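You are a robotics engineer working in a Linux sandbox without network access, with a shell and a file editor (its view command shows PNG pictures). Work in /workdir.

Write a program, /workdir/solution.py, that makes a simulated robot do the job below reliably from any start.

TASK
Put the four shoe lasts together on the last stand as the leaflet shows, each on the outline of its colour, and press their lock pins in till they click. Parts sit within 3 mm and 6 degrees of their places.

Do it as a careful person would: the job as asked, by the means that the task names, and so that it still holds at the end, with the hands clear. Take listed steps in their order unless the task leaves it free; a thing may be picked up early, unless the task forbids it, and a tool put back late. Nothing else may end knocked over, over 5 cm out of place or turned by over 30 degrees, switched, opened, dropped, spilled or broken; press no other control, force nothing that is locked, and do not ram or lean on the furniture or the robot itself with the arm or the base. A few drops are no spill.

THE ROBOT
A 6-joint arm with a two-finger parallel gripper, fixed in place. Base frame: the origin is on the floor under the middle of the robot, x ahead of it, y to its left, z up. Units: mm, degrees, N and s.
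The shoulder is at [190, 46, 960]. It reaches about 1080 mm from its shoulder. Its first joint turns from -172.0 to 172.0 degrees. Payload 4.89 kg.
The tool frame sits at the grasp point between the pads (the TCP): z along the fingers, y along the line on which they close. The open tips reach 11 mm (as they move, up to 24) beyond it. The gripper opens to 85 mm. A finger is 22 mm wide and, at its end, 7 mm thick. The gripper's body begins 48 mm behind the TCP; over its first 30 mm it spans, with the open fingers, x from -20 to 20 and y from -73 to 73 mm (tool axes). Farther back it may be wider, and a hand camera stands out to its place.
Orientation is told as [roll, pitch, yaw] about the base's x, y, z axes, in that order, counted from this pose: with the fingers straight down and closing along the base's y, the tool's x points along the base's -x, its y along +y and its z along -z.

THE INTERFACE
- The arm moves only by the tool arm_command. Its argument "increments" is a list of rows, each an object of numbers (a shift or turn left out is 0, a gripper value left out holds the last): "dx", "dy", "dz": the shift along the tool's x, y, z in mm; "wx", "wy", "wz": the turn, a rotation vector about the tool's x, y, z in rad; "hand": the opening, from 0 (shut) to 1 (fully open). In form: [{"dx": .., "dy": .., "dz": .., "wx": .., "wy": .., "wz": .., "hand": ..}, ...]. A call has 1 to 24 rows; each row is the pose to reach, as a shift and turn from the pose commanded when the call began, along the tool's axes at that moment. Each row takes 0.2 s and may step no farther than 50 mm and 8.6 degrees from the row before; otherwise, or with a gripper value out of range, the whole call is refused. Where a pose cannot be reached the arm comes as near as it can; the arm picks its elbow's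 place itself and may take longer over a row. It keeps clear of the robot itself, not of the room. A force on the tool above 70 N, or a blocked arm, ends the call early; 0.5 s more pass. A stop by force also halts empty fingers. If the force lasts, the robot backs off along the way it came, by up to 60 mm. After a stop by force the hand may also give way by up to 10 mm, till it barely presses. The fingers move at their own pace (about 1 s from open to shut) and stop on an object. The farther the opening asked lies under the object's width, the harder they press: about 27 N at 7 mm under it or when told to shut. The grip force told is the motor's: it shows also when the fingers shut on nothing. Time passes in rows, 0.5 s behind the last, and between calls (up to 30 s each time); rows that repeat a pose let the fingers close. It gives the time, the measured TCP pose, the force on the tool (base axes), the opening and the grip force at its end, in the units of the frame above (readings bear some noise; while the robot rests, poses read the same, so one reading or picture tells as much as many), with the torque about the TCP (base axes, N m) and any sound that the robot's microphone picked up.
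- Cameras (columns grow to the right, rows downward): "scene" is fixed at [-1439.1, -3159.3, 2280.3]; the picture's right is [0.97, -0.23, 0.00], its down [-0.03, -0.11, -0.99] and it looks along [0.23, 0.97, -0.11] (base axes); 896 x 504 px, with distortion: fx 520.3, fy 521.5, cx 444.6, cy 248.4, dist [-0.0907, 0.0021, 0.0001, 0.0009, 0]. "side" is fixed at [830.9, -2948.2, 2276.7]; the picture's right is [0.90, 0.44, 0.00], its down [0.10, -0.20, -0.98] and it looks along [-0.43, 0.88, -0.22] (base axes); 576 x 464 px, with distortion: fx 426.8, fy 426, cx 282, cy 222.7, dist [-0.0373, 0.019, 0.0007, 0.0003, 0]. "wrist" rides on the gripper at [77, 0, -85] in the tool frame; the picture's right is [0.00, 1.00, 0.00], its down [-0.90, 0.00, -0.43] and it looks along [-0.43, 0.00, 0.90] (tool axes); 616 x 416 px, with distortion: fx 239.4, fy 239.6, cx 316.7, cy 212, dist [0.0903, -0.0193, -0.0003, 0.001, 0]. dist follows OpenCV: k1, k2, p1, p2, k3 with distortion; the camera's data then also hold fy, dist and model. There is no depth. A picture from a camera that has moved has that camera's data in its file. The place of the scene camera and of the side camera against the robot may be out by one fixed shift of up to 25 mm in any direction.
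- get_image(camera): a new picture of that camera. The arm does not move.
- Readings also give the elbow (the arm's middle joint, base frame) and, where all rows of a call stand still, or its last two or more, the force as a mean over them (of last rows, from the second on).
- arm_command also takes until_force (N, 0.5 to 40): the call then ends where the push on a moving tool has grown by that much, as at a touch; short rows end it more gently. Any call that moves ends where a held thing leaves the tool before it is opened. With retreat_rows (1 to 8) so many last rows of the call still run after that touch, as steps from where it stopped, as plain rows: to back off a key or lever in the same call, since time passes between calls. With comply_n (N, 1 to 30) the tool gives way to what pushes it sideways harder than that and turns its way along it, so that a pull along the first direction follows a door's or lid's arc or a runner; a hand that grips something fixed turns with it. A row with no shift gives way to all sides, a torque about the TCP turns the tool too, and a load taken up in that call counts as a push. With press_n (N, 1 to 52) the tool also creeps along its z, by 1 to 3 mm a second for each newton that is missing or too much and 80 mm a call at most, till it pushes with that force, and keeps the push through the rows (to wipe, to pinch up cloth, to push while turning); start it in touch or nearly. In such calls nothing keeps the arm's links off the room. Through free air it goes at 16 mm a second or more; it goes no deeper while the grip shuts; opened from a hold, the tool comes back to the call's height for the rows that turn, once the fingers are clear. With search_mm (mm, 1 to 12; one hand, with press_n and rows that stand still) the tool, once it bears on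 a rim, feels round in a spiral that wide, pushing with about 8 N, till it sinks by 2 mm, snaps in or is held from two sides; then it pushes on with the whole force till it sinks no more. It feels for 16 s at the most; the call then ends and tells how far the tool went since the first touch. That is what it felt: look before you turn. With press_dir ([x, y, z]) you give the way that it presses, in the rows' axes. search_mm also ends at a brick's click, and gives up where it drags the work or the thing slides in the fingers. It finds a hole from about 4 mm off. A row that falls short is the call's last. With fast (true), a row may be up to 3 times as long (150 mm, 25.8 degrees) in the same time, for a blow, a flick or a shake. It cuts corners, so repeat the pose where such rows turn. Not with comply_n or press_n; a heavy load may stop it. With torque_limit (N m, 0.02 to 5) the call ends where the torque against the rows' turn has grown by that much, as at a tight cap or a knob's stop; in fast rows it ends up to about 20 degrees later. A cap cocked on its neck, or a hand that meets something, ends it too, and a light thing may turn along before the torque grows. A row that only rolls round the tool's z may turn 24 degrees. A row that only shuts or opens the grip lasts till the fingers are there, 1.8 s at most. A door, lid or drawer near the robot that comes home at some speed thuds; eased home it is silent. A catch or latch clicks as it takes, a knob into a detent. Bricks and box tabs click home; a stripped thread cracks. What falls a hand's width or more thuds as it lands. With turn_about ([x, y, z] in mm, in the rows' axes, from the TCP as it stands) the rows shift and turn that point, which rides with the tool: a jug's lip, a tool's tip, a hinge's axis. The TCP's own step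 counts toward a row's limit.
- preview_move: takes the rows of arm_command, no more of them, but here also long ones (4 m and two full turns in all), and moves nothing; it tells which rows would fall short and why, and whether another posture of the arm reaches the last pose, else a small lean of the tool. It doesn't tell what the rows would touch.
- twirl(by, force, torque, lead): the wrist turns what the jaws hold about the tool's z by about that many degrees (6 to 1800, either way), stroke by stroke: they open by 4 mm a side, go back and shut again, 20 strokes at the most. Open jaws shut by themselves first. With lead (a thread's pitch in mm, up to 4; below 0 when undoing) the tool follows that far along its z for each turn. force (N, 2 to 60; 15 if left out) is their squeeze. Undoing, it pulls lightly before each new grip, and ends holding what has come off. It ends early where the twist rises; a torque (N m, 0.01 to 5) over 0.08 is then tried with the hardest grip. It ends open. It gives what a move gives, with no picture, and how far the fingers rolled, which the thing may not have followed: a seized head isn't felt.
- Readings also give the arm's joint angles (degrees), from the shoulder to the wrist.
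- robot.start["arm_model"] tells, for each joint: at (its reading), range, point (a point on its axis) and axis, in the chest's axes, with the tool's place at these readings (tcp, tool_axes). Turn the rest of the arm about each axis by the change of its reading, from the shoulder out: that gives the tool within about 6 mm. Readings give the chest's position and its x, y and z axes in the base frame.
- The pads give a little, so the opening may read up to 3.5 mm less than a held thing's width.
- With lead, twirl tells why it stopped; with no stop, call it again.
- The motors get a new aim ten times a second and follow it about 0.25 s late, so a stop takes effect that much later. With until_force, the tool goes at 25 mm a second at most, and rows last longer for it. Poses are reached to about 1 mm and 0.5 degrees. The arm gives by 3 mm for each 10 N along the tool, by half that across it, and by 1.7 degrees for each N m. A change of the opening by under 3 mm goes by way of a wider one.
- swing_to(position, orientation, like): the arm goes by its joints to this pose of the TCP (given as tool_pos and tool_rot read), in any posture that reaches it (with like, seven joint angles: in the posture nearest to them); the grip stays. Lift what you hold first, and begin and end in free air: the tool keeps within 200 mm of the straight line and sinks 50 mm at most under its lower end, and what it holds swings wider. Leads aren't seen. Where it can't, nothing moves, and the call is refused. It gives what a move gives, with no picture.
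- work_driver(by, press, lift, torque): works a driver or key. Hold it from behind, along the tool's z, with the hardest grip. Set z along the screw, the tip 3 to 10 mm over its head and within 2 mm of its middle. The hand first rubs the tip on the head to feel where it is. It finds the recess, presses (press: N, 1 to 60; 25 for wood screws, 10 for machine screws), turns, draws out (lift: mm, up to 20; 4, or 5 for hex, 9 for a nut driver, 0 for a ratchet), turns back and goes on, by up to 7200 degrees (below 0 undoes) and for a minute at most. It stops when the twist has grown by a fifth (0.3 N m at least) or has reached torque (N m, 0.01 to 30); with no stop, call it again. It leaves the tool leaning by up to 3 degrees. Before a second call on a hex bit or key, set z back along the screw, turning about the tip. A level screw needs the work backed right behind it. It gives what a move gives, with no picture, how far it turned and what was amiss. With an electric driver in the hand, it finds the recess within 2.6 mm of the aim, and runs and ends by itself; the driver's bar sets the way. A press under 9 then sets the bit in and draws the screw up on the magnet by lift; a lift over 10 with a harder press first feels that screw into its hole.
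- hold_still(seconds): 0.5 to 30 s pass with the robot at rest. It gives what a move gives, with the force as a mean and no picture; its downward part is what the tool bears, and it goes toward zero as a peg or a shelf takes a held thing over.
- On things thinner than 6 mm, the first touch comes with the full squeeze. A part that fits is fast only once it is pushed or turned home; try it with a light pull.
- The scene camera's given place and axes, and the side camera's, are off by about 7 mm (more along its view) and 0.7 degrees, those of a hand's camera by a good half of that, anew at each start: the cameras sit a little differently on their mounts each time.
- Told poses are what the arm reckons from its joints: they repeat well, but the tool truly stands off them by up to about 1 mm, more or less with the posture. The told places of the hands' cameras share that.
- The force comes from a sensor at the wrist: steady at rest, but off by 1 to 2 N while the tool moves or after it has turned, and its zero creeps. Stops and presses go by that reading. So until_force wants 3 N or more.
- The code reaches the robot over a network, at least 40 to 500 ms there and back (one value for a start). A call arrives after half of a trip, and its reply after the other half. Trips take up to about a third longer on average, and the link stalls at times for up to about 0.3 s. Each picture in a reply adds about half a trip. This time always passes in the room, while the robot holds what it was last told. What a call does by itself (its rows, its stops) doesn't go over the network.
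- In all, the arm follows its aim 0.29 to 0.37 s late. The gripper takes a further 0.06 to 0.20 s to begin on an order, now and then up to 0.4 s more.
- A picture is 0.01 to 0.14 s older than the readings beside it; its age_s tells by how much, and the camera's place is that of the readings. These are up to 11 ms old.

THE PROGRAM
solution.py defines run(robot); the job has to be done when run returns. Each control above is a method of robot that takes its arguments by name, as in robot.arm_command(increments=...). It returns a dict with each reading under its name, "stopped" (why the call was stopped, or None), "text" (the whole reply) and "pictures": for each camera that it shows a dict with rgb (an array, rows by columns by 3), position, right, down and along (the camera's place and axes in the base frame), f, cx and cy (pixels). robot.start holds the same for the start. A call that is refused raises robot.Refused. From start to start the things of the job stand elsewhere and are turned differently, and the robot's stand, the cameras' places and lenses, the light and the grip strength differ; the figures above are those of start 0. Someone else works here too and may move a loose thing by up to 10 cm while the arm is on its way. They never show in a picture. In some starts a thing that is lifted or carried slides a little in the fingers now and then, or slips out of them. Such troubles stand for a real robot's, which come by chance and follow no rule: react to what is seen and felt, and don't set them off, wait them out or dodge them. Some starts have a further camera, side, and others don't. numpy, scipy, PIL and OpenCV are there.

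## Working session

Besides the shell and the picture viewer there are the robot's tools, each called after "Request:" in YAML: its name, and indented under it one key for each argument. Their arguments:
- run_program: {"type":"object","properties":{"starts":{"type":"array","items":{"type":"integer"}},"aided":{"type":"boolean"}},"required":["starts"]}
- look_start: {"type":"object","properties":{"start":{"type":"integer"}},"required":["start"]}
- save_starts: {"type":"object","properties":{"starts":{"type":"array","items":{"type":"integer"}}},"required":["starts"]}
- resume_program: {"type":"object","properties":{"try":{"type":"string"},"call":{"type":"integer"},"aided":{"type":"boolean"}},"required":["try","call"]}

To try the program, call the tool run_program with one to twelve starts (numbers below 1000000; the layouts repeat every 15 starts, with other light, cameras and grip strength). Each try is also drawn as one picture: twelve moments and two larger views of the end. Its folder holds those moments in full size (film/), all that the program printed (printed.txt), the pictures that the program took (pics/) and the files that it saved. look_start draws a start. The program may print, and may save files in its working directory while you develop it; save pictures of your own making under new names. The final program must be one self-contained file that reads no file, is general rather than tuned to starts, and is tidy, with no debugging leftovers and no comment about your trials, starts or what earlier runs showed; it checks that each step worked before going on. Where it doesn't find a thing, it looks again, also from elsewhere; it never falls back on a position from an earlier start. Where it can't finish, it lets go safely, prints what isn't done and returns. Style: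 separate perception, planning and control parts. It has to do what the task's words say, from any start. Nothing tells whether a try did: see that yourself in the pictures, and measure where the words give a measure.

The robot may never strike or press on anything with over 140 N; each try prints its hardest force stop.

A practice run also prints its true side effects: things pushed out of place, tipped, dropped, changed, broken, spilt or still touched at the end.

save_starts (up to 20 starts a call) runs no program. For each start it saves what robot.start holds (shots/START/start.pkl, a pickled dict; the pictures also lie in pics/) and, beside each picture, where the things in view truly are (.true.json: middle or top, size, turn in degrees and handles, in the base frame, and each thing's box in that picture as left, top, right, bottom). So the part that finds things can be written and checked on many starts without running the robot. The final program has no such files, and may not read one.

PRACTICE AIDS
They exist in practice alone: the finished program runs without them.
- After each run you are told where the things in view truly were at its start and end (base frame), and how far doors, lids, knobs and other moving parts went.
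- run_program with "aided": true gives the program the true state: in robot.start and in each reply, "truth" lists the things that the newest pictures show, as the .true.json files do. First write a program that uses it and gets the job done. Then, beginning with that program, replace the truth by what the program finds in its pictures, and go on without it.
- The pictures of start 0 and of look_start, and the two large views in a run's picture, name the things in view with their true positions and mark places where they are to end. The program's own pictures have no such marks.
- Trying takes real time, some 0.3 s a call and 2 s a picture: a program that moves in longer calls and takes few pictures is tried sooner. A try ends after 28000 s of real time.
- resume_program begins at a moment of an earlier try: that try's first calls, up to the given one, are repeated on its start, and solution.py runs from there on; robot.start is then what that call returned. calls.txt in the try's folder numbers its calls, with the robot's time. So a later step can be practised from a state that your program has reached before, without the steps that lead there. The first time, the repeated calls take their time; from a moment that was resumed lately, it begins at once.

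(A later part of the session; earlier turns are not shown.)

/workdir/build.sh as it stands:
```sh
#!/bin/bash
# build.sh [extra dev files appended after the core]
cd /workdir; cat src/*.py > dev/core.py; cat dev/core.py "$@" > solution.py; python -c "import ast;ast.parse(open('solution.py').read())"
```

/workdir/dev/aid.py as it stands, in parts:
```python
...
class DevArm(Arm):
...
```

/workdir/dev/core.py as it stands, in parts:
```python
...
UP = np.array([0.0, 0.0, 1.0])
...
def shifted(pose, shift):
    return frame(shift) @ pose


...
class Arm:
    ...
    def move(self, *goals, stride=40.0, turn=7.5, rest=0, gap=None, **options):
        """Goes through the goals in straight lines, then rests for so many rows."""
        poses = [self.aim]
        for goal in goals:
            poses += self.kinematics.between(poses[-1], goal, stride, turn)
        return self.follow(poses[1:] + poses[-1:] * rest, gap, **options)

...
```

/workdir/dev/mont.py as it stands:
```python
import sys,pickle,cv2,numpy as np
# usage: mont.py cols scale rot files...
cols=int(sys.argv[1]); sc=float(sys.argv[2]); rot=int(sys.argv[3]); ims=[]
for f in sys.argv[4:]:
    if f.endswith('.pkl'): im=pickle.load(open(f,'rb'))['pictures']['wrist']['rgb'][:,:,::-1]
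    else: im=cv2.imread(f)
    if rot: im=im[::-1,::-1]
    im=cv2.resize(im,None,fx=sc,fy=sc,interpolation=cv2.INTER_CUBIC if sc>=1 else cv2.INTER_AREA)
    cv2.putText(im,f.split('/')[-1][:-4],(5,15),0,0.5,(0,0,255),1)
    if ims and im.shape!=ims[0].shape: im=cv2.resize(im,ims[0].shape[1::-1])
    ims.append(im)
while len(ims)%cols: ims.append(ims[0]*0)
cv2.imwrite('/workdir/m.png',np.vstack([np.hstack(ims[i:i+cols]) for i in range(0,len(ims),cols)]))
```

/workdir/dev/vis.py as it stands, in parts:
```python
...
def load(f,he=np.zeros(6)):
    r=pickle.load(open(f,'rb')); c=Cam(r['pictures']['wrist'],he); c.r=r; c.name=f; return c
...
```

Request:
run_program:
  starts: [27,42]
  aided: true

```text
start 27: the program ran to its end; ended at 186 s after 141 calls; force stops 0; side effects: none; picture: runs/007_start27/film.png
truly, at the start (base frame, mm): green last heel middle [523.0, 240.0, 774.0], turned -53.0 degrees; green last forepart middle [952.0, -467.0, 751.0], turned 78.0 degrees; green instep block middle [823.0, 278.0, 763.0], turned -174.0 degrees; yellow last heel middle [748.0, -406.0, 774.0], turned 87.0 degrees; yellow last forepart middle [738.0, 422.0, 751.0], turned 180.0 degrees; yellow instep block middle [716.0, -324.0, 763.0], turned 58.0 degrees; blue last heel middle [542.0, 322.0, 774.0], turned 40.0 degrees; blue last forepart middle [613.0, -509.0, 751.0], turned -98.0 degrees; blue instep block middle [725.0, 163.0, 763.0], turned 143.0 degrees; orange last heel middle [510.0, -372.0, 774.0], turned -116.0 degrees; orange last forepart middle [538.0, 141.0, 751.0], turned 4.0 degrees; orange instep block middle [715.0, -518.0, 763.0], turned 44.0 degrees; lock pin middle [511.0, -297.0, 755.0], turned 99.0 degrees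; lock pin middle [576.0, -271.0, 755.0], turned -21.0 degrees; lock pin middle [629.0, -403.0, 755.0], turned -107.0 degrees; lock pin middle [803.0, -266.0, 755.0], turned 76.0 degrees
truly, at the end (base frame, mm): green last heel middle [523.0, 240.0, 774.0], turned -53.0 degrees; green last forepart middle [952.0, -467.0, 751.0], turned 78.0 degrees; green instep block middle [823.0, 278.0, 763.0], turned -174.0 degrees; yellow last heel middle [748.0, -406.0, 774.0], turned 87.0 degrees; yellow last forepart middle [738.0, 422.0, 751.0], turned 180.0 degrees; yellow instep block middle [716.0, -324.0, 763.0], turned 58.0 degrees; blue last heel middle [542.0, 322.0, 774.0], turned 40.0 degrees; blue last forepart middle [613.0, -509.0, 751.0], turned -98.0 degrees; blue instep block middle [725.0, 163.0, 763.0], turned 143.0 degrees; orange last heel middle [739.0, -217.0, 786.0], turned -179.0 degrees; orange last forepart middle [663.0, -217.0, 763.0], turned 180.0 degrees; orange instep block middle [680.0, -218.0, 797.0], turned -179.0 degrees; lock pin middle [511.0, -297.0, 755.0], turned 99.0 degrees; lock pin middle [732.0, -217.0, 815.0], turned -179.0 degrees; lock pin middle [629.0, -403.0, 755.0], turned -107.0 degrees; lock pin middle [803.0, -266.0, 755.0], turned 76.0 degrees
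 22.9  None t 157.8
touch pos [-16.12 132.34 103.59] err [-0.  0.  0.  0.  0.  0.] F [-0.3 -0.2  0.2] T [-0.01, -0.04, -0.02] gap 0.0 22.8 stopped in row 7: the force on the tool changed by None t 160.0
press pos [-16.12 132.34 103.59] err [ 0.   0.   1.5 -0.  -0.1  0. ] F [-0.37 -0.09  2.3 ] T [-0.01, -0.03, -0.01] gap 0.0 19.0  None t 161.4
press pos [-16.12 132.34 103.59] err [-0.   0.   3.  -0.  -0.1  0. ] F [-1.24  0.48  6.54] T [0.0, -0.03, -0.01] gap 0.0 18.4  None t 162.7
press pos [-16.42 132.44 102.89] err [ 0.3 -0.1  3.8 -0.  -0.1  0. ] F [-1.52  0.55  7.43] T [0.04, 0.02, 0.0] gap 0.0 18.6  None t 164.0
press pos [-16.22 132.34 101.59] err [ 0.1  0.   4.  -0.  -0.1  0. ] F [-1.73  0.59  7.9 ] T [0.08, 0.04, -0.01] gap 0.0 19.2  None t 165.3
press pos [-16.32 132.34 101.59] err [ 0.2  0.   5.5 -0.  -0.1  0. ] F [-2.18  0.92 10.33] T [0.07, 0.06, 0.0] gap 0.0 18.6  None t 166.7
press pos [-16.32 132.34 101.49] err [ 0.2  0.   6.9  0.  -0.   0. ] F [-2.91  1.48 14.49] T [0.0, 0.12, -0.02] gap 0.0 19.0  None t 168.0
press pos [-16.42 132.34 101.49] err [ 0.3  0.   8.4  0.  -0.   0. ] F [-3.46  1.66 16.67] T [0.05, 0.12, -0.02] gap 0.0 19.1  None t 169.3
press pos [-16.52 132.44 101.49] err [ 0.4 -0.1  9.9  0.  -0.  -0.1] F [-4.28  2.1  20.58] T [0.09, 0.15, -0.02] gap 0.0 18.8  None t 170.6
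press pos [-16.62 132.44 101.49] err [ 0.5 -0.1 11.4  0.  -0.  -0.1] F [-4.83  2.41 22.91] T [0.06, 0.22, -0.02] gap 0.0 18.8  None t 172.0
press pos [-17.02 132.54 101.39] err [ 0.9 -0.2 12.8 -0.1  0.  -0.1] F [-5.7   2.81 27.02] T [0.06, 0.19, -0.03] gap 0.0 18.8  None t 173.3
press pos [-17.12 132.54 101.39] err [ 1.  -0.2 14.3 -0.1  0.  -0.1] F [-6.16  3.13 29.09] T [0.09, 0.24, -0.02] gap 0.0 18.9  None t 174.6
press pos [-17.02 132.24 101.29] err [ 0.9  0.1 15.7 -0.2 -0.1 -0.1] F [-6.18  2.18 32.38] T [0.07, 0.26, -0.02] gap 0.0 19.0  None t 175.9
press pos [-17.22 132.54 101.29] err [ 1.1 -0.2 17.2 -0.1 -0.1 -0.1] F [-7.36  3.5  34.86] T [0.07, 0.31, -0.02] gap 0.0 19.5  None t 177.3
press pos [-17.12 132.34 101.29] err [ 1.   0.  18.7 -0.2 -0.1 -0.1] F [-7.5   2.68 38.83] T [0.08, 0.29, -0.02] gap 0.0 19.6  None t 178.6
press pos [-17.12 132.64 101.29] err [ 1.  -0.3 20.2 -0.1 -0.2 -0. ] F [-6.34  4.83 41.02] T [0.1, 0.27, -0.03] gap 0.0 19.2  None t 179.9
press pos [-17.22 132.44 101.29] err [ 1.1 -0.1 21.7 -0.2 -0.2 -0. ] F [-8.73  3.71 44.59] T [0.06, 0.35, -0.02] gap 0.0 18.9  None t 181.2

start 42: the program ran to its end; ended at 205 s after 141 calls; force stops 0; side effects: none; picture: runs/007_start42/film.png
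truly, at the start (base frame, mm): green last heel middle [523.0, 240.0, 774.0], turned -53.0 degrees; green last forepart middle [952.0, -467.0, 751.0], turned 78.0 degrees; green instep block middle [823.0, 278.0, 763.0], turned -174.0 degrees; yellow last heel middle [748.0, -406.0, 774.0], turned 87.0 degrees; yellow last forepart middle [738.0, 422.0, 751.0], turned 180.0 degrees; yellow instep block middle [716.0, -324.0, 763.0], turned 58.0 degrees; blue last heel middle [542.0, 322.0, 774.0], turned 40.0 degrees; blue last forepart middle [613.0, -509.0, 751.0], turned -98.0 degrees; blue instep block middle [725.0, 163.0, 763.0], turned 143.0 degrees; orange last heel middle [510.0, -372.0, 774.0], turned -116.0 degrees; orange last forepart middle [538.0, 141.0, 751.0], turned 4.0 degrees; orange instep block middle [715.0, -518.0, 763.0], turned 44.0 degrees; lock pin middle [511.0, -297.0, 755.0], turned 99.0 degrees; lock pin middle [576.0, -271.0, 755.0], turned -21.0 degrees; lock pin middle [629.0, -403.0, 755.0], turned -107.0 degrees; lock pin middle [803.0, -266.0, 755.0], turned 76.0 degrees
truly, at the end (base frame, mm): green last heel middle [523.0, 240.0, 774.0], turned -53.0 degrees; green last forepart middle [952.0, -467.0, 751.0], turned 78.0 degrees; green instep block middle [823.0, 278.0, 763.0], turned -174.0 degrees; yellow last heel middle [748.0, -406.0, 774.0], turned 87.0 degrees; yellow last forepart middle [738.0, 422.0, 751.0], turned 180.0 degrees; yellow instep block middle [716.0, -324.0, 763.0], turned 58.0 degrees; blue last heel middle [542.0, 322.0, 774.0], turned 40.0 degrees; blue last forepart middle [613.0, -509.0, 751.0], turned -98.0 degrees; blue instep block middle [725.0, 163.0, 763.0], turned 143.0 degrees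; orange last heel middle [739.0, -217.0, 786.0], turned -180.0 degrees; orange last forepart middle [663.0, -217.0, 763.0], turned 179.0 degrees; orange instep block middle [680.0, -217.0, 797.0], turned -180.0 degrees; lock pin middle [511.0, -297.0, 755.0], turned 99.0 degrees; lock pin middle [732.0, -217.0, 815.0], turned -180.0 degrees; lock pin middle [629.0, -403.0, 755.0], turned -107.0 degrees; lock pin middle [803.0, -266.0, 755.0], turned 76.0 degrees
.04, -0.01, 0.0] gap 0.0 32.5  None t 174.5
touch pos [-16.1  131.84 102.77] err [0. 0. 0. 0. 0. 0.] F [-0.1  0.   1. ] T [0.0, 0.0, 0.0] gap 0.0 32.3 stopped in row 7: the force on the tool changed by None t 176.9
press pos [-16.1  131.84 102.77] err [ 0.  -0.   1.5  0.   0.  -0. ] F [-0.1   0.43  2.83] T [-0.05, 0.04, -0.01] gap 0.0 34.1  None t 178.3
press pos [-16.1  131.84 102.67] err [ 0.  -0.   2.9  0.   0.  -0. ] F [-0.77  0.66  6.86] T [-0.01, 0.12, -0.01] gap 0.0 34.2  None t 179.7
press pos [-15.8  132.04 101.77] err [-0.3 -0.2  3.5  0.   0.  -0. ] F [-1.22  0.7   7.7 ] T [0.02, 0.09, 0.0] gap 0.0 34.4  None t 181.2
press pos [-15.9  132.04 101.67] err [-0.2 -0.2  4.9  0.   0.  -0. ] F [-2.11  0.74 10.89] T [0.09, 0.11, 0.0] gap 0.0 33.6  None t 182.6
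press pos [-16.   132.14 101.67] err [-0.1 -0.3  6.4 -0.  -0.1 -0. ] F [-2.6   0.9  12.93] T [0.11, 0.06, 0.01] gap 0.0 33.8  None t 184.0
press pos [-16.1  132.24 101.67] err [-0.  -0.4  7.9 -0.1 -0.1  0. ] F [-3.37  1.53 17.02] T [0.05, 0.14, 0.0] gap 0.0 33.7  None t 185.4
press pos [-16.2  132.34 101.57] err [ 0.1 -0.5  9.3 -0.1 -0.1  0. ] F [-3.82  2.04 19.11] T [0.03, 0.19, 0.0] gap 0.0 33.9  None t 186.8
press pos [-16.7  132.14 101.67] err [ 0.6 -0.3 10.9 -0.1 -0.1  0. ] F [-4.46  2.44 23.23] T [0.07, 0.22, 0.0] gap 0.0 33.8  None t 188.3
press pos [-16.6  131.84 101.67] err [ 0.5  0.  12.4 -0.2 -0.2 -0. ] F [-4.47  1.35 24.98] T [0.06, 0.18, 0.0] gap 0.0 34.6  None t 189.7
press pos [-16.9  132.14 101.67] err [ 0.8 -0.3 13.9 -0.1 -0.1  0. ] F [-6.18  3.2  29.24] T [0.03, 0.24, -0.01] gap 0.0 34.0  None t 191.1
press pos [-16.9  131.94 101.67] err [ 0.8 -0.1 15.4 -0.2 -0.2 -0. ] F [-5.92  2.07 31.11] T [0.04, 0.2, -0.01] gap 0.0 33.6  None t 192.6
press pos [-16.9  131.94 101.57] err [ 0.8 -0.1 16.8 -0.3 -0.2 -0. ] F [-6.62  2.22 34.97] T [0.05, 0.26, 0.0] gap 0.0 33.6  None t 194.0
press pos [-16.8  132.04 101.57] err [ 0.7 -0.2 18.3 -0.2 -0.4 -0. ] F [-4.67  3.32 36.56] T [0.08, 0.27, 0.0] gap 0.0 34.1  None t 195.4
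press pos [-16.9  132.04 101.57] err [ 0.8 -0.2 19.8 -0.3 -0.3 -0. ] F [-7.89  2.86 41.2 ] T [0.06, 0.28, -0.01] gap 0.0 34.2  None t 196.8
press pos [-16.8  132.04 101.57] err [ 0.7 -0.2 21.3 -0.2 -0.4 -0. ] F [-6.36  4.1  42.94] T [0.04, 0.25, -0.02] gap 0.0 33.5  None t 198.3
press pos [-17.   132.14 101.57] err [ 0.9 -0.3 22.8 -0.3 -0.3 -0. ] F [-9.07  3.61 47.26] T [0.07, 0.32, -0.02] gap 0.0 34.2  None t 199.7
```

```bash
cd /workdir && for s in 27 42; do grep -v '^press' runs/007_start$s/printed.txt | grep . | sed -e 's/  */ /g' | cut -c1-200 ; done; grep -i -c click runs/007_start27/calls.txt; tail -30 runs/007_start27/calls.txt | cut -c1-200; python dev/mont.py 4 0.75 0 runs/007_start27/*_{hover,in,after}.pkl runs/007_start27/*pressed.pkl
```

```text
first -12 [715.97 -83.32 757.91] -179.72095722086573
mount [ 0.04 -1.15 3.78] [ 0.38 -0.42 0.03] stand [714.45 -85.87 752.48] 179.98665111714982 [-0.02 0.01]
fit [ 0.7 -0.82 -0. -0. -0. 0.93] 1.0
down pos [204.36 289.78 54.15] err [ 0.49 -0.43 0.29 0. 0. -0.23] F [-1. 0.5 0.4] T [-0.09, -0.15, 0.01] gap 58.3 0.0 None t 38.4
grip pos [204.46 289.98 54.35] err [ 0.39 -0.63 0.49 -0.04 -0.09 -0.03] F [-1.03 0.67 1.32] T [-0.15, -0.17, 0.0] gap 42.4 28.5 None t 40.7
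lift pos [204.92 289.6 164.65] err [-0.11 -0.23 0.79 -0.04 -0.09 -0.03] F [-1.28 0.45 -0.74] T [0.05, -0.18, 0.0] gap 42.4 28.6 None t 43.0
hover pos [-21.41 132.53 82.89] err [ 0.34 -0.53 0.58 0.11 -0.18 0.01] F [-4.45 2.34 0.55] T [-0.35, -0.74, 0.01] gap 42.4 28.7 None t 47.1
inhand [-0.08 1.13 -0.13 0.14 0.03 -0.4 ] 0.8324022346368715
hover2 pos [-21.41 133.63 78.59] err [ 0.27 -0.6 0.15 0.25 -0.15 0.11] F [-4.73 2.11 1.11] T [-0.39, -0.71, 0.02] gap 42.4 28.1 None t 48.6
in pos [-21.11 133.53 73.49] err [-0.03 -0.5 0.05 0.25 -0.05 0.11] F [ 1.4 -0.8 -0.3] T [0.11, 0.18, 0.01] gap 42.4 28.6 None t 49.6
in pos [-21.21 133.63 71.99] err [ 0.07 -0.6 0.55 0.25 -0.15 0.11] F [-0.3 -0.3 -1. ] T [0.04, -0.04, 0.0] gap 42.4 28.5 None t 50.5
in pos [-21.41 133.03 69.49] err [ 0.27 -0. 0.05 0.35 -0.15 0.11] F [0.2 0.8 0. ] T [0.11, 0.03, -0.01] gap 42.4 28.3 None t 51.5
in pos [-21.31 133.13 67.69] err [ 0.17 -0.1 0.25 0.25 -0.15 0.11] F [ 0.1 0.5 -0.5] T [0.04, -0.01, 0.0] gap 42.4 28.7 None t 52.4
seat pos [-21.21 133.13 66.29] err [ 0. 0. -0. 0. 0. 0.] F [-1. -0.1 0.2] T [0.05, -0.12, 0.0] gap 42.4 28.5 stopped in row 1: the force on the tool changed by None t 53.7
rest pos [-21.21 133.13 66.29] err [ 0. -0. 0. 0. -0. 0.] F [-1.01 -0.14 0. ] T [0.03, -0.12, 0.0] gap 42.4 28.4 None t 55.0
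open pos [-21.21 133.13 66.29] err [ 0. -0. 0. 0. -0. 0.] F [-1.06 -0.32 -0.26] T [0.01, -0.17, 0.0] gap 52.4 0.1 None t 56.5
[([738.0, -217.0, 786.0], -180.0, 0, [752.0, 820.0])]
fit [-0.02 -1.64 0. -0. 0.01 -0.4 ] 0.9585062240663901
down pos [ 183.4 -224.23 8. ] err [ 0.52 -0.3 -1.76 -0.4 -0.03 -0. ] F [ 4.1 -3. -2.4] T [0.48, 0.59, -0.02] gap 71.3 0.1 None t 65.9
grip pos [ 183.3 -224.33 8.4 ] err [ 0.62 -0.2 -1.36 -0.5 -0.04 -0. ] F [ 4.15 -2.46 -2.22] T [0.42, 0.63, -0.01] gap 54.3 28.8 None t 68.0
lift pos [ 183.66 -225.12 117.8 ] err [ 0.22 0.6 -1.96 -0.5 -0.04 -0. ] F [ 3.69 -3.32 -3.55] T [0.52, 0.61, -0.04] gap 54.3 29.0 None t 70.2
hover pos [ 44.18 132.75 98.41] err [ 0.03 -0.74 0.26 -0.39 0.12 0.01] F [-2.05 1. -0.25] T [-0.16, -0.34, 0.02] gap 54.3 29.0 None t 77.6
inhand [ 0.63 0.05 1.91 -0.02 -0.05 -0.64] 0.7901785714285714
hover2 pos [ 45.29 132.05 92.12] err [-0.44 -0.04 -0.13 -0.41 0.07 -0.12] F [-2.01 0.86 -0.45] T [-0.1, -0.28, 0.02] gap 54.3 28.1 None t 79.1
in pos [ 45.39 131.95 87.32] err [-0.54 0.06 0.07 -0.42 0.17 -0.12] F [-0.9 -0.1 -0.9] T [0.03, -0.12, 0.0] gap 54.3 28.2 None t 80.2
in pos [ 45.29 132.25 85.32] err [-0.44 -0.24 0.07 -0.41 0.07 -0.12] F [ 0.9 1. -0.6] T [-0.14, 0.13, -0.01] gap 54.3 28.7 None t 81.1
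in pos [ 45.39 131.95 83.82] err [-0.54 0.06 0.57 -0.41 0.07 -0.12] F [-0.3 0. -1.4] T [0.02, -0.07, 0.01] gap 54.3 28.7 None t 82.0
in pos [ 45.19 131.75 81.12] err [-0.34 0.26 -0.13 -0.41 0.07 -0.12] F [-0.3 0.5 -0.3] T [-0.04, -0.06, 0.02] gap 54.3 28.2 None t 82.9
seat pos [ 44.81 132.04 20.62] err [0. 0. 0. 0. 0. 0.] F [ 1.1 -0.4 0.3] T [0.14, 0.06, 0.04] gap 54.3 28.3 stopped in row 13: the force on the tool changed b None t 86.6
rest pos [ 44.91 131.94 20.62] err [-0.1 0.1 0. -0. 0. -0.1] F [ 0.75 -0.54 0.31] T [0.1, 0.08, 0.02] gap 54.3 28.3 None t 87.9
open pos [ 44.41 132.64 20.51] err [ 0.4 -0.6 -0.1 -0. 0. -0.1] F [ 0.02 -0.57 -0.59] T [0.1, 0.0, 0.0] gap 64.8 0.0 None t 89.2
[([738.0, -217.0, 786.0], -179.0, 0, [752.0, 820.0]), ([663.0, -217.0, 763.0], 180.0, 0, [752.0, 774.0])]
fit [ 0.08 -0.47 0. 0. -0. 0.14] 0.9838709677419355
down pos [ 10.34 443.23 10.07] err [-0.73 -0.77 -1.25 0.14 -0. -0.14] F [ 0.3 -1.1 -1. ] T [0.16, 0.05, 0.0] gap 62.1 0.0 None t 97.4
grip pos [ 10.34 443.23 10.27] err [-0.73 -0.77 -1.05 0.14 -0. -0.14] F [ 0.61 -1.18 -1.32] T [0.13, 0.09, 0.0] gap 44.3 28.8 None t 99.7
lift pos [ 10.2 443.24 120.07] err [-0.63 -0.77 -1.25 0.14 -0. -0.14] F [ 0.71 -0.75 -1.21] T [0.12, 0.14, -0.02] gap 44.3 29.2 None t 102.0
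hover pos [ 21.28 132.85 99.91] err [-0.3 -0.84 0.06 0.01 -0.18 -0.09] F [ 6.24 -4.05 -3.36] T [0.66, 0.85, -0.03] gap 44.3 28.5 None t 107.4
inhand [-0.98 -0.13 1.05 -0.02 1.17 -0.44] 0.4883720930232558
hover2 pos [ 19.88 132.44 94.81] err [ 0.3 -0.57 0. -0.01 -0.11 -0.03] F [ 6.3 -4.39 -3.25] T [0.7, 0.93, -0.02] gap 44.3 28.8 None t 108.9
in pos [ 19.99 132.34 89.31] err [ 0.2 -0.47 -0.5 -0.01 -0.11 -0.03] F [-0.1 -0.2 -0.1] T [0.03, -0.02, 0.0] gap 44.3 28.6 None t 110.0
in pos [ 19.99 132.34 87.41] err [ 0.2 -0.47 -0.4 -0.01 -0.01 -0.03] F [ 0.2 0.4 -1. ] T [-0.05, 0.02, 0.01] gap 44.3 28.3 None t 110.9
in pos [ 20.09 132.14 86.21] err [ 0.1 -0.27 0.4 -0.01 -0.11 -0.03] F [ 0. -0.6 -0.6] T [0.08, 0.0, 0.0] gap 44.3 28.7 None t 111.8
in pos [ 20.29 132.24 83.51] err [-0.1 -0.37 -0.3 -0.01 -0.11 -0.03] F [-0.3 0.6 -0.9] T [-0.07, -0.07, -0.01] gap 44.3 28.9 None t 112.8
seat pos [ 19.9 132.54 44.81] err [ 0.3 -0.67 3. -0.11 -0.01 0.07] F [1.6 1.7 6. ] T [-0.01, 0.2, 0.01] gap 44.3 28.3 None t 115.4
rest pos [ 20. 132.64 44.81] err [ 0.2 -0.77 3. -0.11 -0.01 0.07] F [1.33 1.27 5.8 ] T [0.02, 0.19, 0.02] gap 44.3 28.5 None t 116.7
open pos [ 20. 132.54 44.81] err [ 0.2 -0.67 3. -0.11 -0.01 0.07] F [ 0.51 -0.01 0.02] T [0.03, 0.0, 0.0] gap 55.1 0.0 None t 118.6
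[([738.0, -217.0, 786.0], -179.0, 0, [752.0, 820.0]), ([663.0, -217.0, 763.0], 180.0, 0, [752.0, 774.0]), ([680.0, -218.0, 797.0], -179.0, 0, [774.0, 820.0])]
down pos [138.19 185.46 33.14] err [ 0.2 -0.3 -0.4 -0.07 -0.19 0. ] F [-5.9 2.8 2.2] T [-0.51, -0.86, 0.03] gap 40.8 0.1 None t 131.5
grip pos [138.19 185.46 33.24] err [ 0.2 -0.3 -0.3 -0.07 -0.19 0. ] F [-5.82 2.99 2.39] T [-0.52, -0.82, 0.02] gap 24.3 28.5 None t 133.0
lift pos [138.76 185.68 143.54] err [-0.4 -0.5 0. -0.07 -0.19 0. ] F [-5.74 3.49 1.19] T [-0.6, -0.77, 0.01] gap 24.3 28.7 None t 135.2
hover pos [-16.33 133.34 122.09] err [-0.38 -1.34 0.1 0.11 -0.18 -0.29] F [-0.1 -0.6 -0.69] T [0.02, -0.03, 0.0] gap 24.3 28.5 None t 143.0
hover2 pos [-16.32 133.14 117.99] err [-0.38 -1.14 -0. 0.11 -0.18 -0.29] F [-0.09 -0.09 -0.4 ] T [-0.02, -0.06, 0.0] gap 24.3 28.6 None t 144.5
in pos [-16.32 133.54 113.29] err [-0.38 -1.54 0.3 0.11 -0.18 -0.29] F [ 0.6 0.2 -0.7] T [-0.02, 0.1, 0.0] gap 24.3 28.5 None t 145.6
in pos [-16.12 133.04 111.29] err [-0.58 -1.04 0.3 0.21 -0.18 -0.29] F [ 0.2 -0.3 0.3] T [0.14, -0.08, 0.0] gap 24.3 28.5 None t 146.5
in pos [-16.32 133.14 109.39] err [-0.38 -1.14 0.4 0.21 -0.18 -0.29] F [-0.2 1. -0.3] T [-0.08, -0.07, -0.01] gap 24.3 29.2 None t 147.4
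in pos [-16.62 133.04 107.39] err [-0.08 -1.04 0.4 0.21 -0.18 -0.29] F [ 0.6 -0.2 1. ] T [0.11, -0.01, 0.01] gap 24.3 28.7 None t 148.3
seat pos [-16.82 132.64 96.99] err [0. 0. 0. 0. 0. 0.] F [-0.6 0.8 -2.6] T [-0.04, -0.05, -0.01] gap 24.3 28.8 stopped in row 4: the force on the tool changed by None t 150.1
rest pos [-16.32 132.84 97.39] err [-0.5 -0.2 0.4 -0. -0.2 -0. ] F [ 0.04 1.1 -2.33] T [0.01, -0.01, -0.02] gap 24.3 28.9 None t 151.4
open pos [-16.32 132.94 97.39] err [-0.5 -0.3 0.4 -0. -0.2 -0. ] F [ 0.26 0.48 -1.43] T [0.02, 0.03, -0.01] gap 35.6 0.1 None t 152.7
[([739.0, -217.0, 786.0], -179.0, 0, [752.0, 820.0]), ([679.0, -218.0, 797.0], -179.0, 0, [774.0, 820.0]), ([732.0, -217.0, 817.0], -179.0, 0, [801.0, 832.0])]
over pos [-16.32 132.14 120.69] err [-0.38 -0.14 0.69 -0. -0.2 0. ] F [ 0.21 0.69 -0.34] T [-0.08, 0.03, 0.0] gap 0.0 22.9 None t 157.8
touch pos [-16.12 132.34 103.59] err [-0. 0. 0. 0. 0. 0.] F [-0.3 -0.2 0.2] T [-0.01, -0.04, -0.02] gap 0.0 22.8 stopped in row 7: the force on the tool changed by None t 160.0
first -12 [721.65 -81.63 741.39] -179.60325259030472
mount [ -0.67 2.76 -13.04] [ 0.2 -0.63 0.21] stand [714.48 -85.07 752.32] 179.8341608626054 [ 0. -0.08]
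fit [ 0.79 -0.11 -0. -0. -0. 0.68] 1.0
down pos [203.54 289.85 53.37] err [ 0.49 0.05 -1.01 -0.13 -0.04 -0.08] F [0. 0.1 0. ] T [-0.03, -0.05, 0.02] gap 58.5 0.1 None t 41.4
grip pos [204.14 290.05 53.97] err [-0.11 -0.15 -0.41 -0.13 -0.04 -0.08] F [0.29 0.01 0.33] T [-0.02, 0.02, 0.01] gap 42.5 43.3 None t 44.0
lift pos [204.25 289.99 164.17] err [-0.21 -0.25 -0.21 -0.13 -0.04 -0.08] F [-0.39 -0.01 -0.86] T [0.02, -0.06, 0.01] gap 42.5 42.5 None t 46.6
hover pos [-20.6 132.36 81.87] err [-0.47 -0.38 -0.44 0.02 0.1 0.27] F [-0.55 -0.63 -1.26] T [0.03, -0.15, 0.05] gap 42.5 42.7 None t 51.0
inhand [ 0.02 -0.02 0.6 3.16 -1.56 0.69] 0.7865168539325843
hover2 pos [-22.09 130.36 77.36] err [ 0.1 -0.25 -0.22 0.09 -0.04 -0.07] F [-0.7 -0.97 -1.18] T [0.1, -0.15, 0.04] gap 42.5 43.4 None t 52.7
in pos [-21.99 130.27 72.66] err [-0. -0.15 0.08 0.09 -0.04 -0.07] F [ 0.1 -0.1 -0.7] T [0.02, -0.02, 0.0] gap 42.5 43.0 None t 54.1
in pos [-22.49 129.87 71.76] err [ 0.5 0.25 1.18 0.28 -0.25 0.04] F [0.3 1.5 2.9] T [0.03, -0.13, 0.01] gap 42.5 43.1 None t 55.1
in pos [-22.49 129.87 71.46] err [ 0.5 0.25 2.88 0.38 -0.55 0.06] F [1.5 1.9 5.3] T [0.2, -0.12, 0.03] gap 42.5 43.1 None t 56.1
in pos [-22.59 129.77 70.96] err [ 0.6 0.35 4.38 0.48 -0.65 0.06] F [1.1 3.3 9.6] T [0.22, -0.18, 0.04] gap 42.5 43.3 None t 57.2
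seat pos [-22.89 129.67 65.96] err [ 0.9 0.45 3.38 0.38 -0.55 0.06] F [1.2 1.6 5.8] T [0.22, -0.2, 0.04] gap 42.5 43.3 None t 58.5
rest pos [-22.89 129.67 65.96] err [ 0.9 0.45 3.38 0.38 -0.55 0.06] F [1.54 1.61 5.54] T [0.21, -0.17, 0.03] gap 42.5 42.9 None t 60.0
open pos [-22.89 129.67 65.96] err [ 0.9 0.45 3.38 0.38 -0.55 0.06] F [ 0.03 0.06 -0.22] T [-0.03, -0.03, 0.0] gap 52.5 0.0 None t 62.1
[([738.0, -217.0, 786.0], 179.0, 0, [752.0, 820.0])]
fit [-0.48 -0.76 0. -0. 0. -0.57] 0.9612903225806452
down pos [ 185.53 -223.54 9.04] err [-0.52 -0.59 -0.45 0. -0. 0.17] F [0.2 0.5 0.2] T [-0.05, 0.1, -0.01] gap 71.2 0.1 None t 72.6
grip pos [ 185.43 -223.44 9.54] err [-0.42 -0.69 0.05 0.1 0. 0.17] F [0.18 0.65 0.25] T [-0.14, 0.13, 0.0] gap 54.0 42.3 None t 75.1
lift pos [ 185.24 -224.1 119.74] err [-0.22 -0.19 0.25 0. -0. 0.17] F [ 0.4 0.85 -0.63] T [-0.1, 0.14, -0.02] gap 54.0 43.2 None t 77.7
hover pos [ 44.5 131.92 98.06] err [-0.26 -0.03 -0.09 0.12 0.1 0.27] F [-0.34 -0.45 -1.85] T [0.06, -0.13, 0.02] gap 54.0 42.0 None t 85.5
inhand [ 0.42 -0.28 3.03 -0.08 -0.35 -0.52] 0.8205128205128205
hover2 pos [ 44.81 131.43 91.16] err [-0.19 0.17 0.07 0.04 -0.26 -0.26] F [-0.52 -0.55 -1.58] T [0.08, -0.13, 0.02] gap 54.0 43.0 None t 87.3
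in pos [ 44.61 131.34 86.26] err [ 0.01 0.27 0.17 0.04 -0.26 -0.26] F [ 0.3 0.4 -1. ] T [-0.07, -0.03, 0.0] gap 54.0 42.6 None t 88.7
in pos [ 44.81 131.34 83.96] err [-0.19 0.27 -0.13 0.14 -0.26 -0.26] F [ 0.4 -0.2 -1. ] T [0.05, -0.02, 0.01] gap 54.0 42.7 None t 89.7
in pos [ 44.8 131.55 81.96] err [-0.19 0.07 -0.13 -0.16 0.14 0.25] F [ 0.1 0. -1.3] T [0.01, -0.02, -0.01] gap 54.0 42.5 None t 90.7
in pos [ 44.7 131.45 80.36] err [-0.09 0.17 0.27 -0.16 0.14 0.25] F [ 0.4 0. -0.7] T [0.02, 0.01, 0.0] gap 54.0 42.5 None t 91.8
seat pos [ 43.8 131.73 22.96] err [ 0. -0. 0. 0. 0. 0.] F [ 2.9 -0.2 -2.7] T [-0.03, 0.01, -0.01] gap 54.0 42.7 stopped in row 13: the force on the tool changed b None t 95.6
rest pos [ 43.8 132.03 23.46] err [ 0. -0.3 0.5 0. -0.1 0.1] F [ 2.87 0.46 -2.88] T [-0.04, -0.06, 0.02] gap 54.0 43.1 None t 97.0
open pos [ 45.2 131.43 23.46] err [-1.4 0.3 0.5 0. -0.1 0.1] F [ 0.51 0.17 -0.94] T [-0.04, -0.03, -0.02] gap 64.8 0.1 None t 98.6
[([739.0, -217.0, 786.0], 180.0, 0, [752.0, 820.0]), ([663.0, -217.0, 763.0], 180.0, 0, [752.0, 774.0])]
fit [ 0.43 0.06 0. 0. 0. -0. ] 0.9885057471264368
down pos [ 9.9 442.75 12.81] err [-1.79 0.01 0.65 0.14 -0.14 -0.1 ] F [-0.1 0.2 -0.3] T [-0.03, -0.03, 0.0] gap 61.2 0.0 None t 107.6
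grip pos [ 9.9 442.75 13.01] err [-1.79 0.01 0.85 0.14 -0.14 -0.1 ] F [-0.32 0.23 -0.07] T [-0.05, -0.05, -0.01] gap 43.2 42.6 None t 110.2
lift pos [ 10.51 443.29 122.71] err [-2.39 -0.69 0.55 0.14 -0.14 -0.1 ] F [-0.07 0.55 -0.28] T [-0.07, 0.05, -0.02] gap 43.2 43.3 None t 112.8
hover pos [ 22.3 132.06 100.86] err [-1.3 -0.13 1.02 0.12 -0.31 0.07] F [1.02 1.3 0.35] T [-0.19, 0.21, -0.01] gap 43.2 42.9 None t 118.6
inhand [-3.56 0.23 1.42 -0.4 -0.77 -0.63] 0.5477386934673367
hover2 pos [ 18.3 132.35 95.66] err [-0.97 -0.18 1.3 -0.09 -0.47 -0.06] F [1.13 1.21 0.41] T [-0.18, 0.18, -0.04] gap 43.2 42.5 None t 120.4
in pos [ 18.2 132.26 90.16] err [-0.87 -0.08 0.8 -0.09 -0.47 -0.06] F [ 0.1 0.2 -0.3] T [-0.04, 0.01, 0.01] gap 43.2 42.6 None t 121.8
in pos [ 18.2 132.36 87.86] err [-0.87 -0.18 0.5 -0.09 -0.47 -0.06] F [ 0.2 0. -0.6] T [0.01, 0.02, 0.01] gap 43.2 42.5 None t 122.8
in pos [ 18.3 132.07 85.76] err [-0.97 0.12 0.4 -0.09 -0.37 -0.06] F [ 0.7 -0.4 -0.8] T [0.08, 0.1, 0.0] gap 43.2 43.0 None t 123.8
in pos [ 18.4 132.37 84.56] err [-1.07 -0.18 1.2 -0.09 -0.47 -0.06] F [-0.5 0.1 -0.4] T [-0.02, -0.09, 0.0] gap 43.2 42.6 None t 124.9
seat pos [ 18. 132.12 47.06] err [0. 0. 0. 0. 0. 0.] F [ 0.3 -0.2 0.2] T [0.02, -0.01, 0.01] gap 43.2 42.5 stopped in row 9: the force on the tool changed by None t 128.1
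rest pos [ 18. 132.22 47.06] err [-0. -0.1 0. 0. 0. 0. ] F [ 0.34 -0.13 0.03] T [0.01, -0.03, 0.02] gap 43.2 42.3 None t 129.6
open pos [ 18. 132.22 47.06] err [-0. -0.1 0. 0.5 0.3 -0. ] F [ 0.05 -0.09 -0.21] T [0.01, -0.04, 0.01] gap 56.0 0.0 None t 131.2
[([739.0, -217.0, 786.0], -180.0, 0, [752.0, 820.0]), ([663.0, -217.0, 763.0], 180.0, 0, [752.0, 774.0]), ([681.0, -217.0, 797.0], -180.0, 0, [774.0, 820.0])]
down pos [137.94 186.39 33.53] err [ 0. -0.1 -0.4 0.37 0.4 -0. ] F [-1.1 -0.9 -0.9] T [0.1, -0.26, 0.03] gap 40.8 0.0 None t 144.8
grip pos [137.94 186.39 33.83] err [ 0. -0.1 -0.1 0.37 0.4 -0. ] F [-1.31 -0.92 -0.59] T [0.1, -0.3, 0.03] gap 24.5 43.6 None t 146.8
lift pos [137.55 186.93 144.13] err [ 0.4 -0.8 0.2 0.33 0.3 -0. ] F [-1.58 -1.07 -1.45] T [0.12, -0.27, 0.03] gap 24.5 44.4 None t 149.3
hover pos [-16.6 132.61 121.57] err [-0.1 -0.65 -0.43 0.22 0.19 -0.23] F [ 0.07 -0.31 -0.87] T [0.06, -0.01, 0.0] gap 24.5 44.1 None t 157.5
hover2 pos [-16.8 132.52 117.37] err [ 0.1 -0.55 -0.63 0.22 0.19 -0.23] F [ 0.11 -0.1 -0.78] T [0.01, -0.01, 0.02] gap 24.5 43.9 None t 159.3
in pos [-17.1 132.62 112.67] err [ 0.4 -0.65 -0.33 0.22 0.09 -0.23] F [0. 0.4 1.6] T [0.01, -0.08, 0.0] gap 24.5 44.5 None t 160.7
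in pos [-17.1 132.73 110.47] err [ 0.4 -0.75 -0.53 0.22 0.09 -0.23] F [ 0.9 0.3 -0.9] T [0.0, 0.06, 0.01] gap 24.5 43.7 None t 161.7
in pos [-17.1 132.53 108.37] err [ 0.4 -0.55 -0.63 0.22 0.09 -0.23] F [ 0.4 -0.1 0. ] T [0.05, -0.02, 0.0] gap 24.5 43.5 None t 162.8
in pos [-17.2 132.43 107.17] err [ 0.5 -0.45 0.17 0.22 0.09 -0.23] F [0.9 0.6 1.7] T [0.03, -0.01, -0.01] gap 24.5 43.7 None t 163.8
seat pos [-17.1 132.55 96.67] err [-0. 0. 0. 0. 0. 0.] F [ 1.2 0.6 -1.7] T [0.0, -0.17, -0.02] gap 24.5 44.0 stopped in row 4: the force on the tool changed by None t 165.8
rest pos [-17.3 132.55 97.47] err [ 0.2 0. 0.8 -0.1 0.1 0. ] F [ 0.58 -0.1 -1.56] T [0.0, -0.02, -0.01] gap 24.5 44.0 None t 167.3
open pos [-16.8 132.75 97.77] err [-0.3 -0.2 1.1 -0.1 0.1 0. ] F [ 0.39 0.04 -0.38] T [-0.01, 0.0, -0.01] gap 35.2 0.0 None t 168.9
[([738.0, -217.0, 786.0], -179.0, 0, [752.0, 820.0]), ([680.0, -217.0, 797.0], -180.0, 0, [774.0, 820.0]), ([732.0, -217.0, 816.0], -180.0, 0, [800.0, 831.0])]
over pos [-16.09 131.82 120.77] err [-0.6 0.16 0.77 -0.1 0.1 0. ] F [ 0.25 -0.08 0.17] T [0.04, -0.01, 0.0] gap 0.0 32.5 None t 174.5
touch pos [-16.1 131.84 102.77] err [0. 0. 0. 0. 0. 0.] F [-0.1 0. 1. ] T [0.0, 0.0, 0.0] gap 0.0 32.3 stopped in row 7: the force on the tool changed by None t 176.9
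0
112 148.4 s get_image
113 150.1 s arm_command
114 151.4 s arm_command
115 151.5 s get_image
116 152.7 s arm_command
117 154.4 s arm_command
118 154.5 s get_image
119 156.1 s arm_command
120 157.8 s arm_command
121 160.0 s arm_command
122 161.4 s arm_command
123 162.7 s arm_command
124 164.0 s arm_command
125 165.3 s arm_command
126 166.7 s arm_command
127 168.0 s arm_command
128 169.3 s arm_command
129 170.6 s arm_command
130 172.0 s arm_command
131 173.3 s arm_command
132 174.6 s arm_command
133 175.9 s arm_command
134 177.3 s arm_command
135 178.6 s arm_command
136 179.9 s arm_command
137 181.2 s arm_command
138 182.8 s arm_command
139 184.9 s arm_command
140 185.0 s get_image
141 186.1 s arm_command
```

View /workdir/m.png

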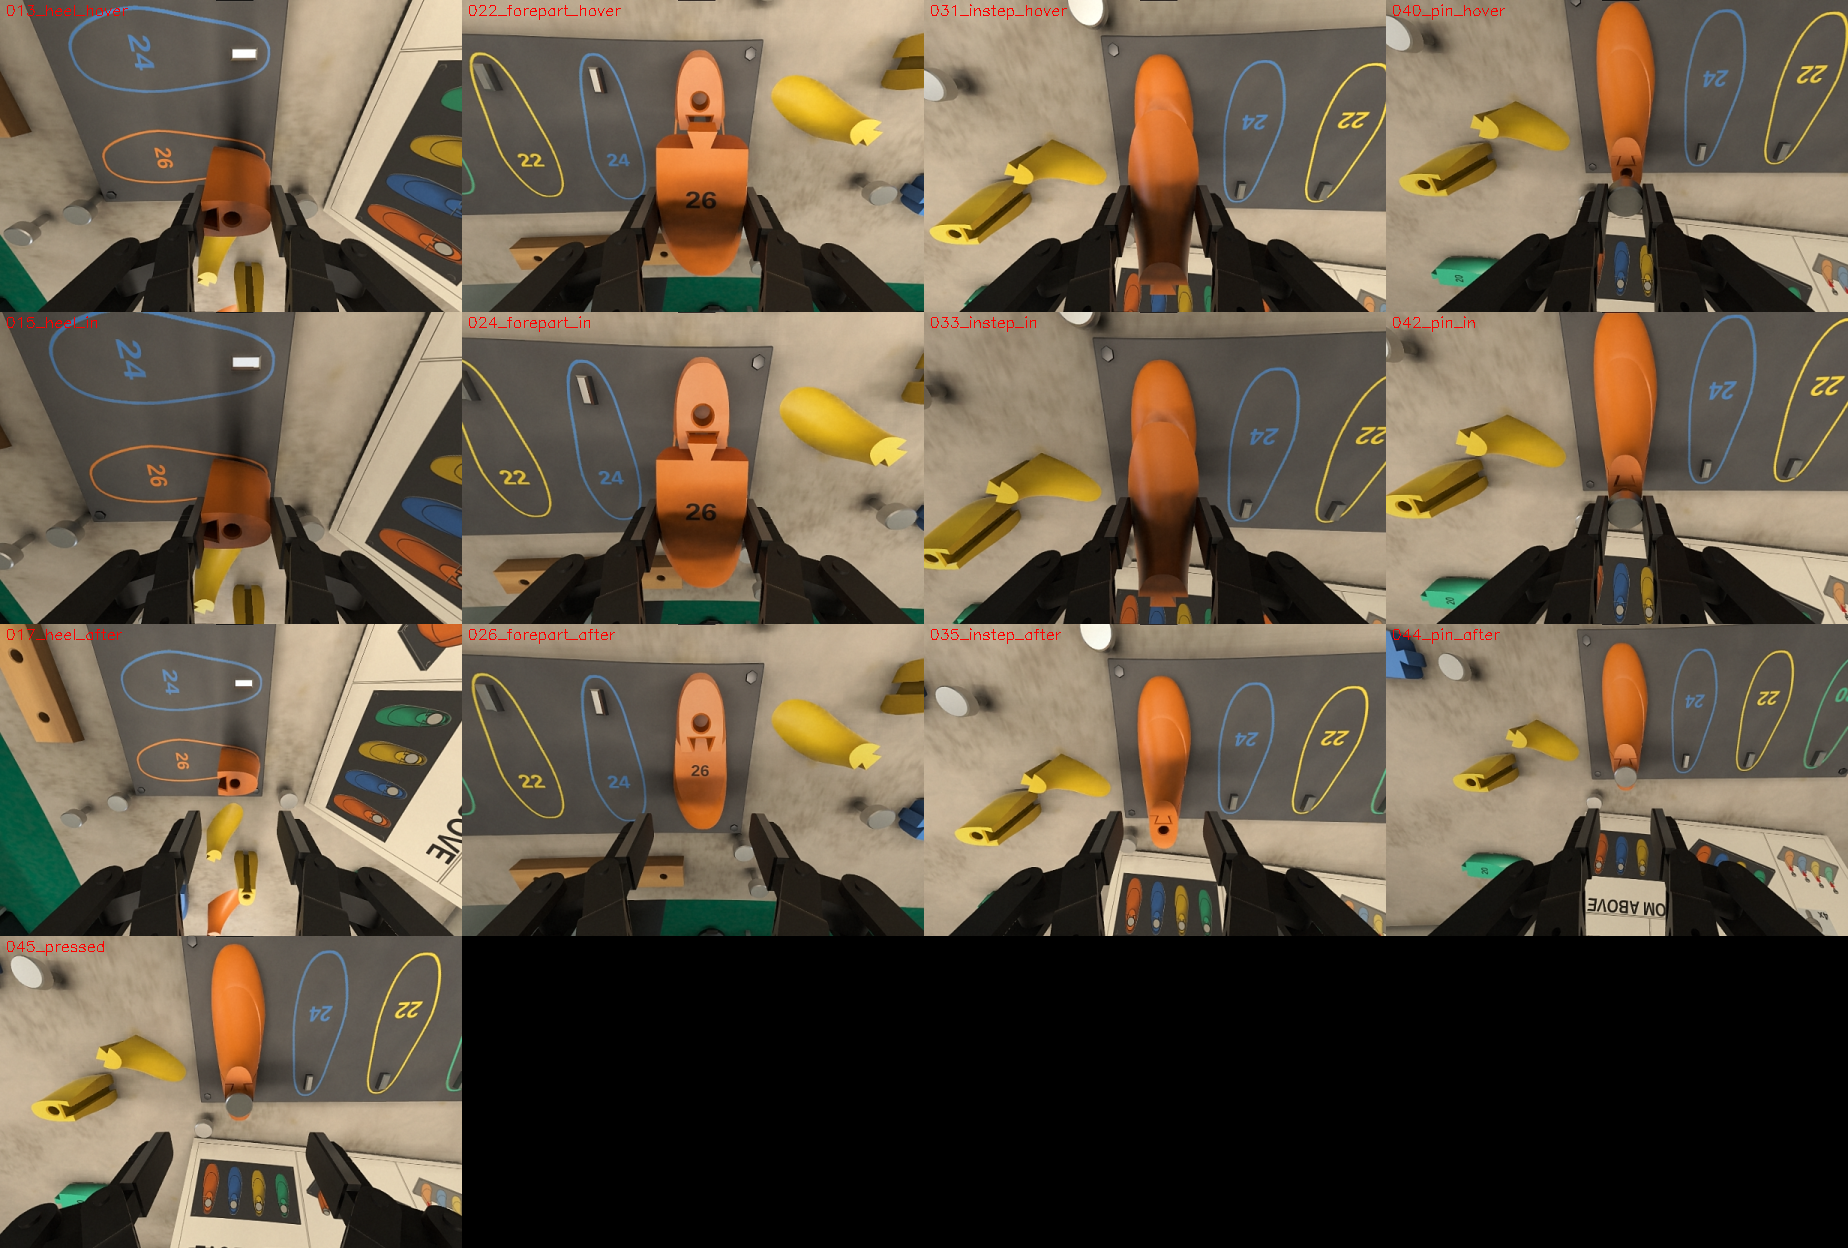

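```bash
cd /workdir && cat > dev/e5.py <<'E'

def run(robot):
    arm = DevArm(robot); known = set(robot.start) 
    def say(tag):
        r = arm.reply
        extra = [l for l in r['text'].split('\n') if not l.startswith(('t:','tool_','contact','ft_','finger_gap','grasp','joint','elbow','chest'))]
        print(tag, round(arm.pose[2,3]-752.48,1), round(arm.aim[2,3]-752.48,1), 'F', arm.force[2], [e for e in extra if 'mean' not in e[:8]], set(r)-known); known.update(r)
    for k in range(22):
        arm.move(shifted(arm.aim, -1.0 * UP), rest=1); say('dn')
    for k in range(22):
        arm.move(shifted(arm.aim, 1.0 * UP), rest=1); say('up')
    for k in range(11):
        arm.move(shifted(arm.aim, -2.0 * UP), rest=1); say('dn')
E
./build.sh dev/aid.py dev/e5.py
```

```text
(no output)
```

Request:
resume_program:
  try: "007_start27"
  call: 111

```text
start 27: the program ran to its end; ended at 210 s after 55 calls; force stops 0; side effects: sl pin is still touched; picture: runs/008_start27/film.png
truly, at the start (base frame, mm): green last heel middle [523.0, 240.0, 774.0], turned -53.0 degrees; green last forepart middle [952.0, -467.0, 751.0], turned 78.0 degrees; green instep block middle [823.0, 278.0, 763.0], turned -174.0 degrees; yellow last heel middle [748.0, -406.0, 774.0], turned 87.0 degrees; yellow last forepart middle [738.0, 422.0, 751.0], turned 180.0 degrees; yellow instep block middle [716.0, -324.0, 763.0], turned 58.0 degrees; blue last heel middle [542.0, 322.0, 774.0], turned 40.0 degrees; blue last forepart middle [613.0, -509.0, 751.0], turned -98.0 degrees; blue instep block middle [725.0, 163.0, 763.0], turned 143.0 degrees; orange last heel middle [510.0, -372.0, 774.0], turned -116.0 degrees; orange last forepart middle [538.0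, 141.0, 751.0], turned 4.0 degrees; orange instep block middle [715.0, -518.0, 763.0], turned 44.0 degrees; lock pin middle [511.0, -297.0, 755.0], turned 99.0 degrees; lock pin middle [576.0, -271.0, 755.0], turned -21.0 degrees; lock pin middle [629.0, -403.0, 755.0], turned -107.0 degrees; lock pin middle [803.0, -266.0, 755.0], turned 76.0 degrees
truly, at the end (base frame, mm): green last heel middle [523.0, 240.0, 774.0], turned -53.0 degrees; green last forepart middle [952.0, -467.0, 751.0], turned 78.0 degrees; yellow last heel middle [748.0, -406.0, 774.0], turned 87.0 degrees; yellow instep block middle [716.0, -324.0, 763.0], turned 58.0 degrees; blue last heel middle [542.0, 322.0, 774.0], turned 40.0 degrees; blue last forepart middle [613.0, -509.0, 751.0], turned -98.0 degrees; orange last heel middle [738.0, -217.0, 786.0], turned -180.0 degrees; orange last forepart middle [663.0, -217.0, 763.0], turned 180.0 degrees; orange instep block middle [679.0, -218.0, 797.0], turned -179.0 degrees; lock pin middle [511.0, -297.0, 755.0], turned 99.0 degrees; lock pin middle [732.0, -218.0, 815.0], turned 180.0 degrees; lock pin middle [629.0, -403.0, 755.0], turned -107.0 degrees; lock pin middle [803.0, -266.0, 755.0], turned 76.0 degrees; last leaflet middle [954.0, -90.0, 873.0], turned -97.0 degrees; pin block middle [520.0, -85.0, 749.0], turned -90.0 degrees
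dn 106.8 106.2 F 1.3 [] set()
dn 106.3 105.2 F 2.0 [] set()
dn 105.5 104.2 F 3.3 [] set()
dn 104.1 103.2 F 2.1 [] set()
dn 102.8 102.2 F 2.3 [] set()
dn 102.2 101.2 F 2.1 [] set()
dn 100.9 100.2 F 2.1 [] set()
dn 100.5 99.2 F 2.6 [] set()
dn 99.3 98.2 F 4.1 [] set()
dn 99.0 97.2 F 4.8 [] set()
dn 98.8 96.2 F 5.9 [] set()
dn 98.4 95.2 F 7.3 [] set()
dn 97.5 94.2 F 8.3 [] set()
dn 97.3 93.2 F 9.1 [] set()
dn 97.0 92.2 F 10.0 [] set()
dn 94.7 91.2 F 7.1 [] set()
dn 93.5 90.2 F 7.3 [] set()
dn 92.9 89.2 F 7.6 ['heard: snap'] {'heard'}
dn 92.4 88.2 F 8.8 [] set()
dn 92.4 87.2 F 11.3 [] set()
dn 92.4 86.2 F 12.9 [] set()
dn 92.4 85.2 F 15.2 [] set()
up 92.2 86.2 F 12.8 [] set()
up 92.2 87.2 F 10.1 [] set()
up 92.2 88.2 F 8.0 [] set()
up 92.2 89.2 F 6.3 [] set()
up 92.3 90.2 F 4.1 [] set()
up 92.3 91.2 F 2.3 [] set()
up 92.3 92.2 F -0.6 [] set()
up 92.7 93.2 F -1.8 [] set()
up 93.5 94.2 F -1.8 [] set()
up 95.1 95.2 F -1.6 [] set()
up 95.8 96.2 F -2.3 [] set()
up 96.3 97.2 F -2.1 [] set()
up 97.6 98.2 F -1.4 [] set()
up 98.7 99.2 F -2.3 [] set()
up 99.6 100.2 F -2.2 [] set()
up 101.2 101.2 F -2.1 [] set()
up 101.8 102.2 F -1.9 [] set()
up 102.7 103.2 F -2.0 [] set()
up 103.5 104.2 F -2.4 [] set()
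up 104.2 105.2 F -1.9 [] set()
up 106.2 106.2 F -2.7 [] set()
up 106.6 107.2 F -2.8 [] set()
dn 105.2 105.2 F -1.8 [] set()
dn 103.0 103.2 F -1.2 [] set()
dn 101.0 101.2 F -0.6 [] set()
dn 98.6 99.2 F -1.7 [] set()
dn 97.4 97.2 F -1.0 [] set()
dn 94.9 95.2 F -1.2 [] set()
dn 93.4 93.2 F -1.2 [] set()
dn 92.3 91.2 F 2.4 [] set()
dn 92.3 89.2 F 6.2 [] set()
dn 92.2 87.2 F 10.4 [] set()
dn 92.2 85.2 F 14.6 [] set()
```

```bash
cd /workdir && python - <<'E'
import pickle,glob,json
seen={}
for f in glob.glob('runs/*/*.pkl'):
    r=pickle.load(open(f,'rb'))
    for t in r.get('truth',[]):
        if 'last heel' in t['name'] or 'forepart' in t['name'] or 'instep' in t['name'] or t['name']=='lock pin': continue
        seen[('12',t['name'],tuple(t.get('centre',t.get('top',[]))))]=t
for f in glob.glob('shots/*/pics/*.true.json'):
    for t in json.load(open(f))['things']:
        if 'last heel' in t['name'] or 'forepart' in t['name'] or 'instep' in t['name'] or t['name']=='lock pin': continue
        seen[(f.split('/')[1],t['name'],tuple(t.get('centre',t.get('top',[]))))]=t
for k,t in sorted(seen.items()): print(k[0],{a:b for a,b in t.items() if a!='box'})
E
```

```text
1 {'name': 'pin block', 'centre': [370.0, -135.0, 749.0], 'size': [220.0, 40.0, 18.0], 'yaw': -90.0, 'tilt': 0, 'foot_top_z': [740.0, 758.0]}
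2 {'name': 'pin block', 'centre': [570.0, -135.0, 749.0], 'size': [220.0, 40.0, 18.0], 'yaw': -90.0, 'tilt': 0, 'foot_top_z': [740.0, 758.0]}
7 {'name': 'pin block', 'centre': [570.0, -135.0, 749.0], 'size': [220.0, 40.0, 18.0], 'yaw': -90.0, 'tilt': 0, 'foot_top_z': [740.0, 758.0]}
```

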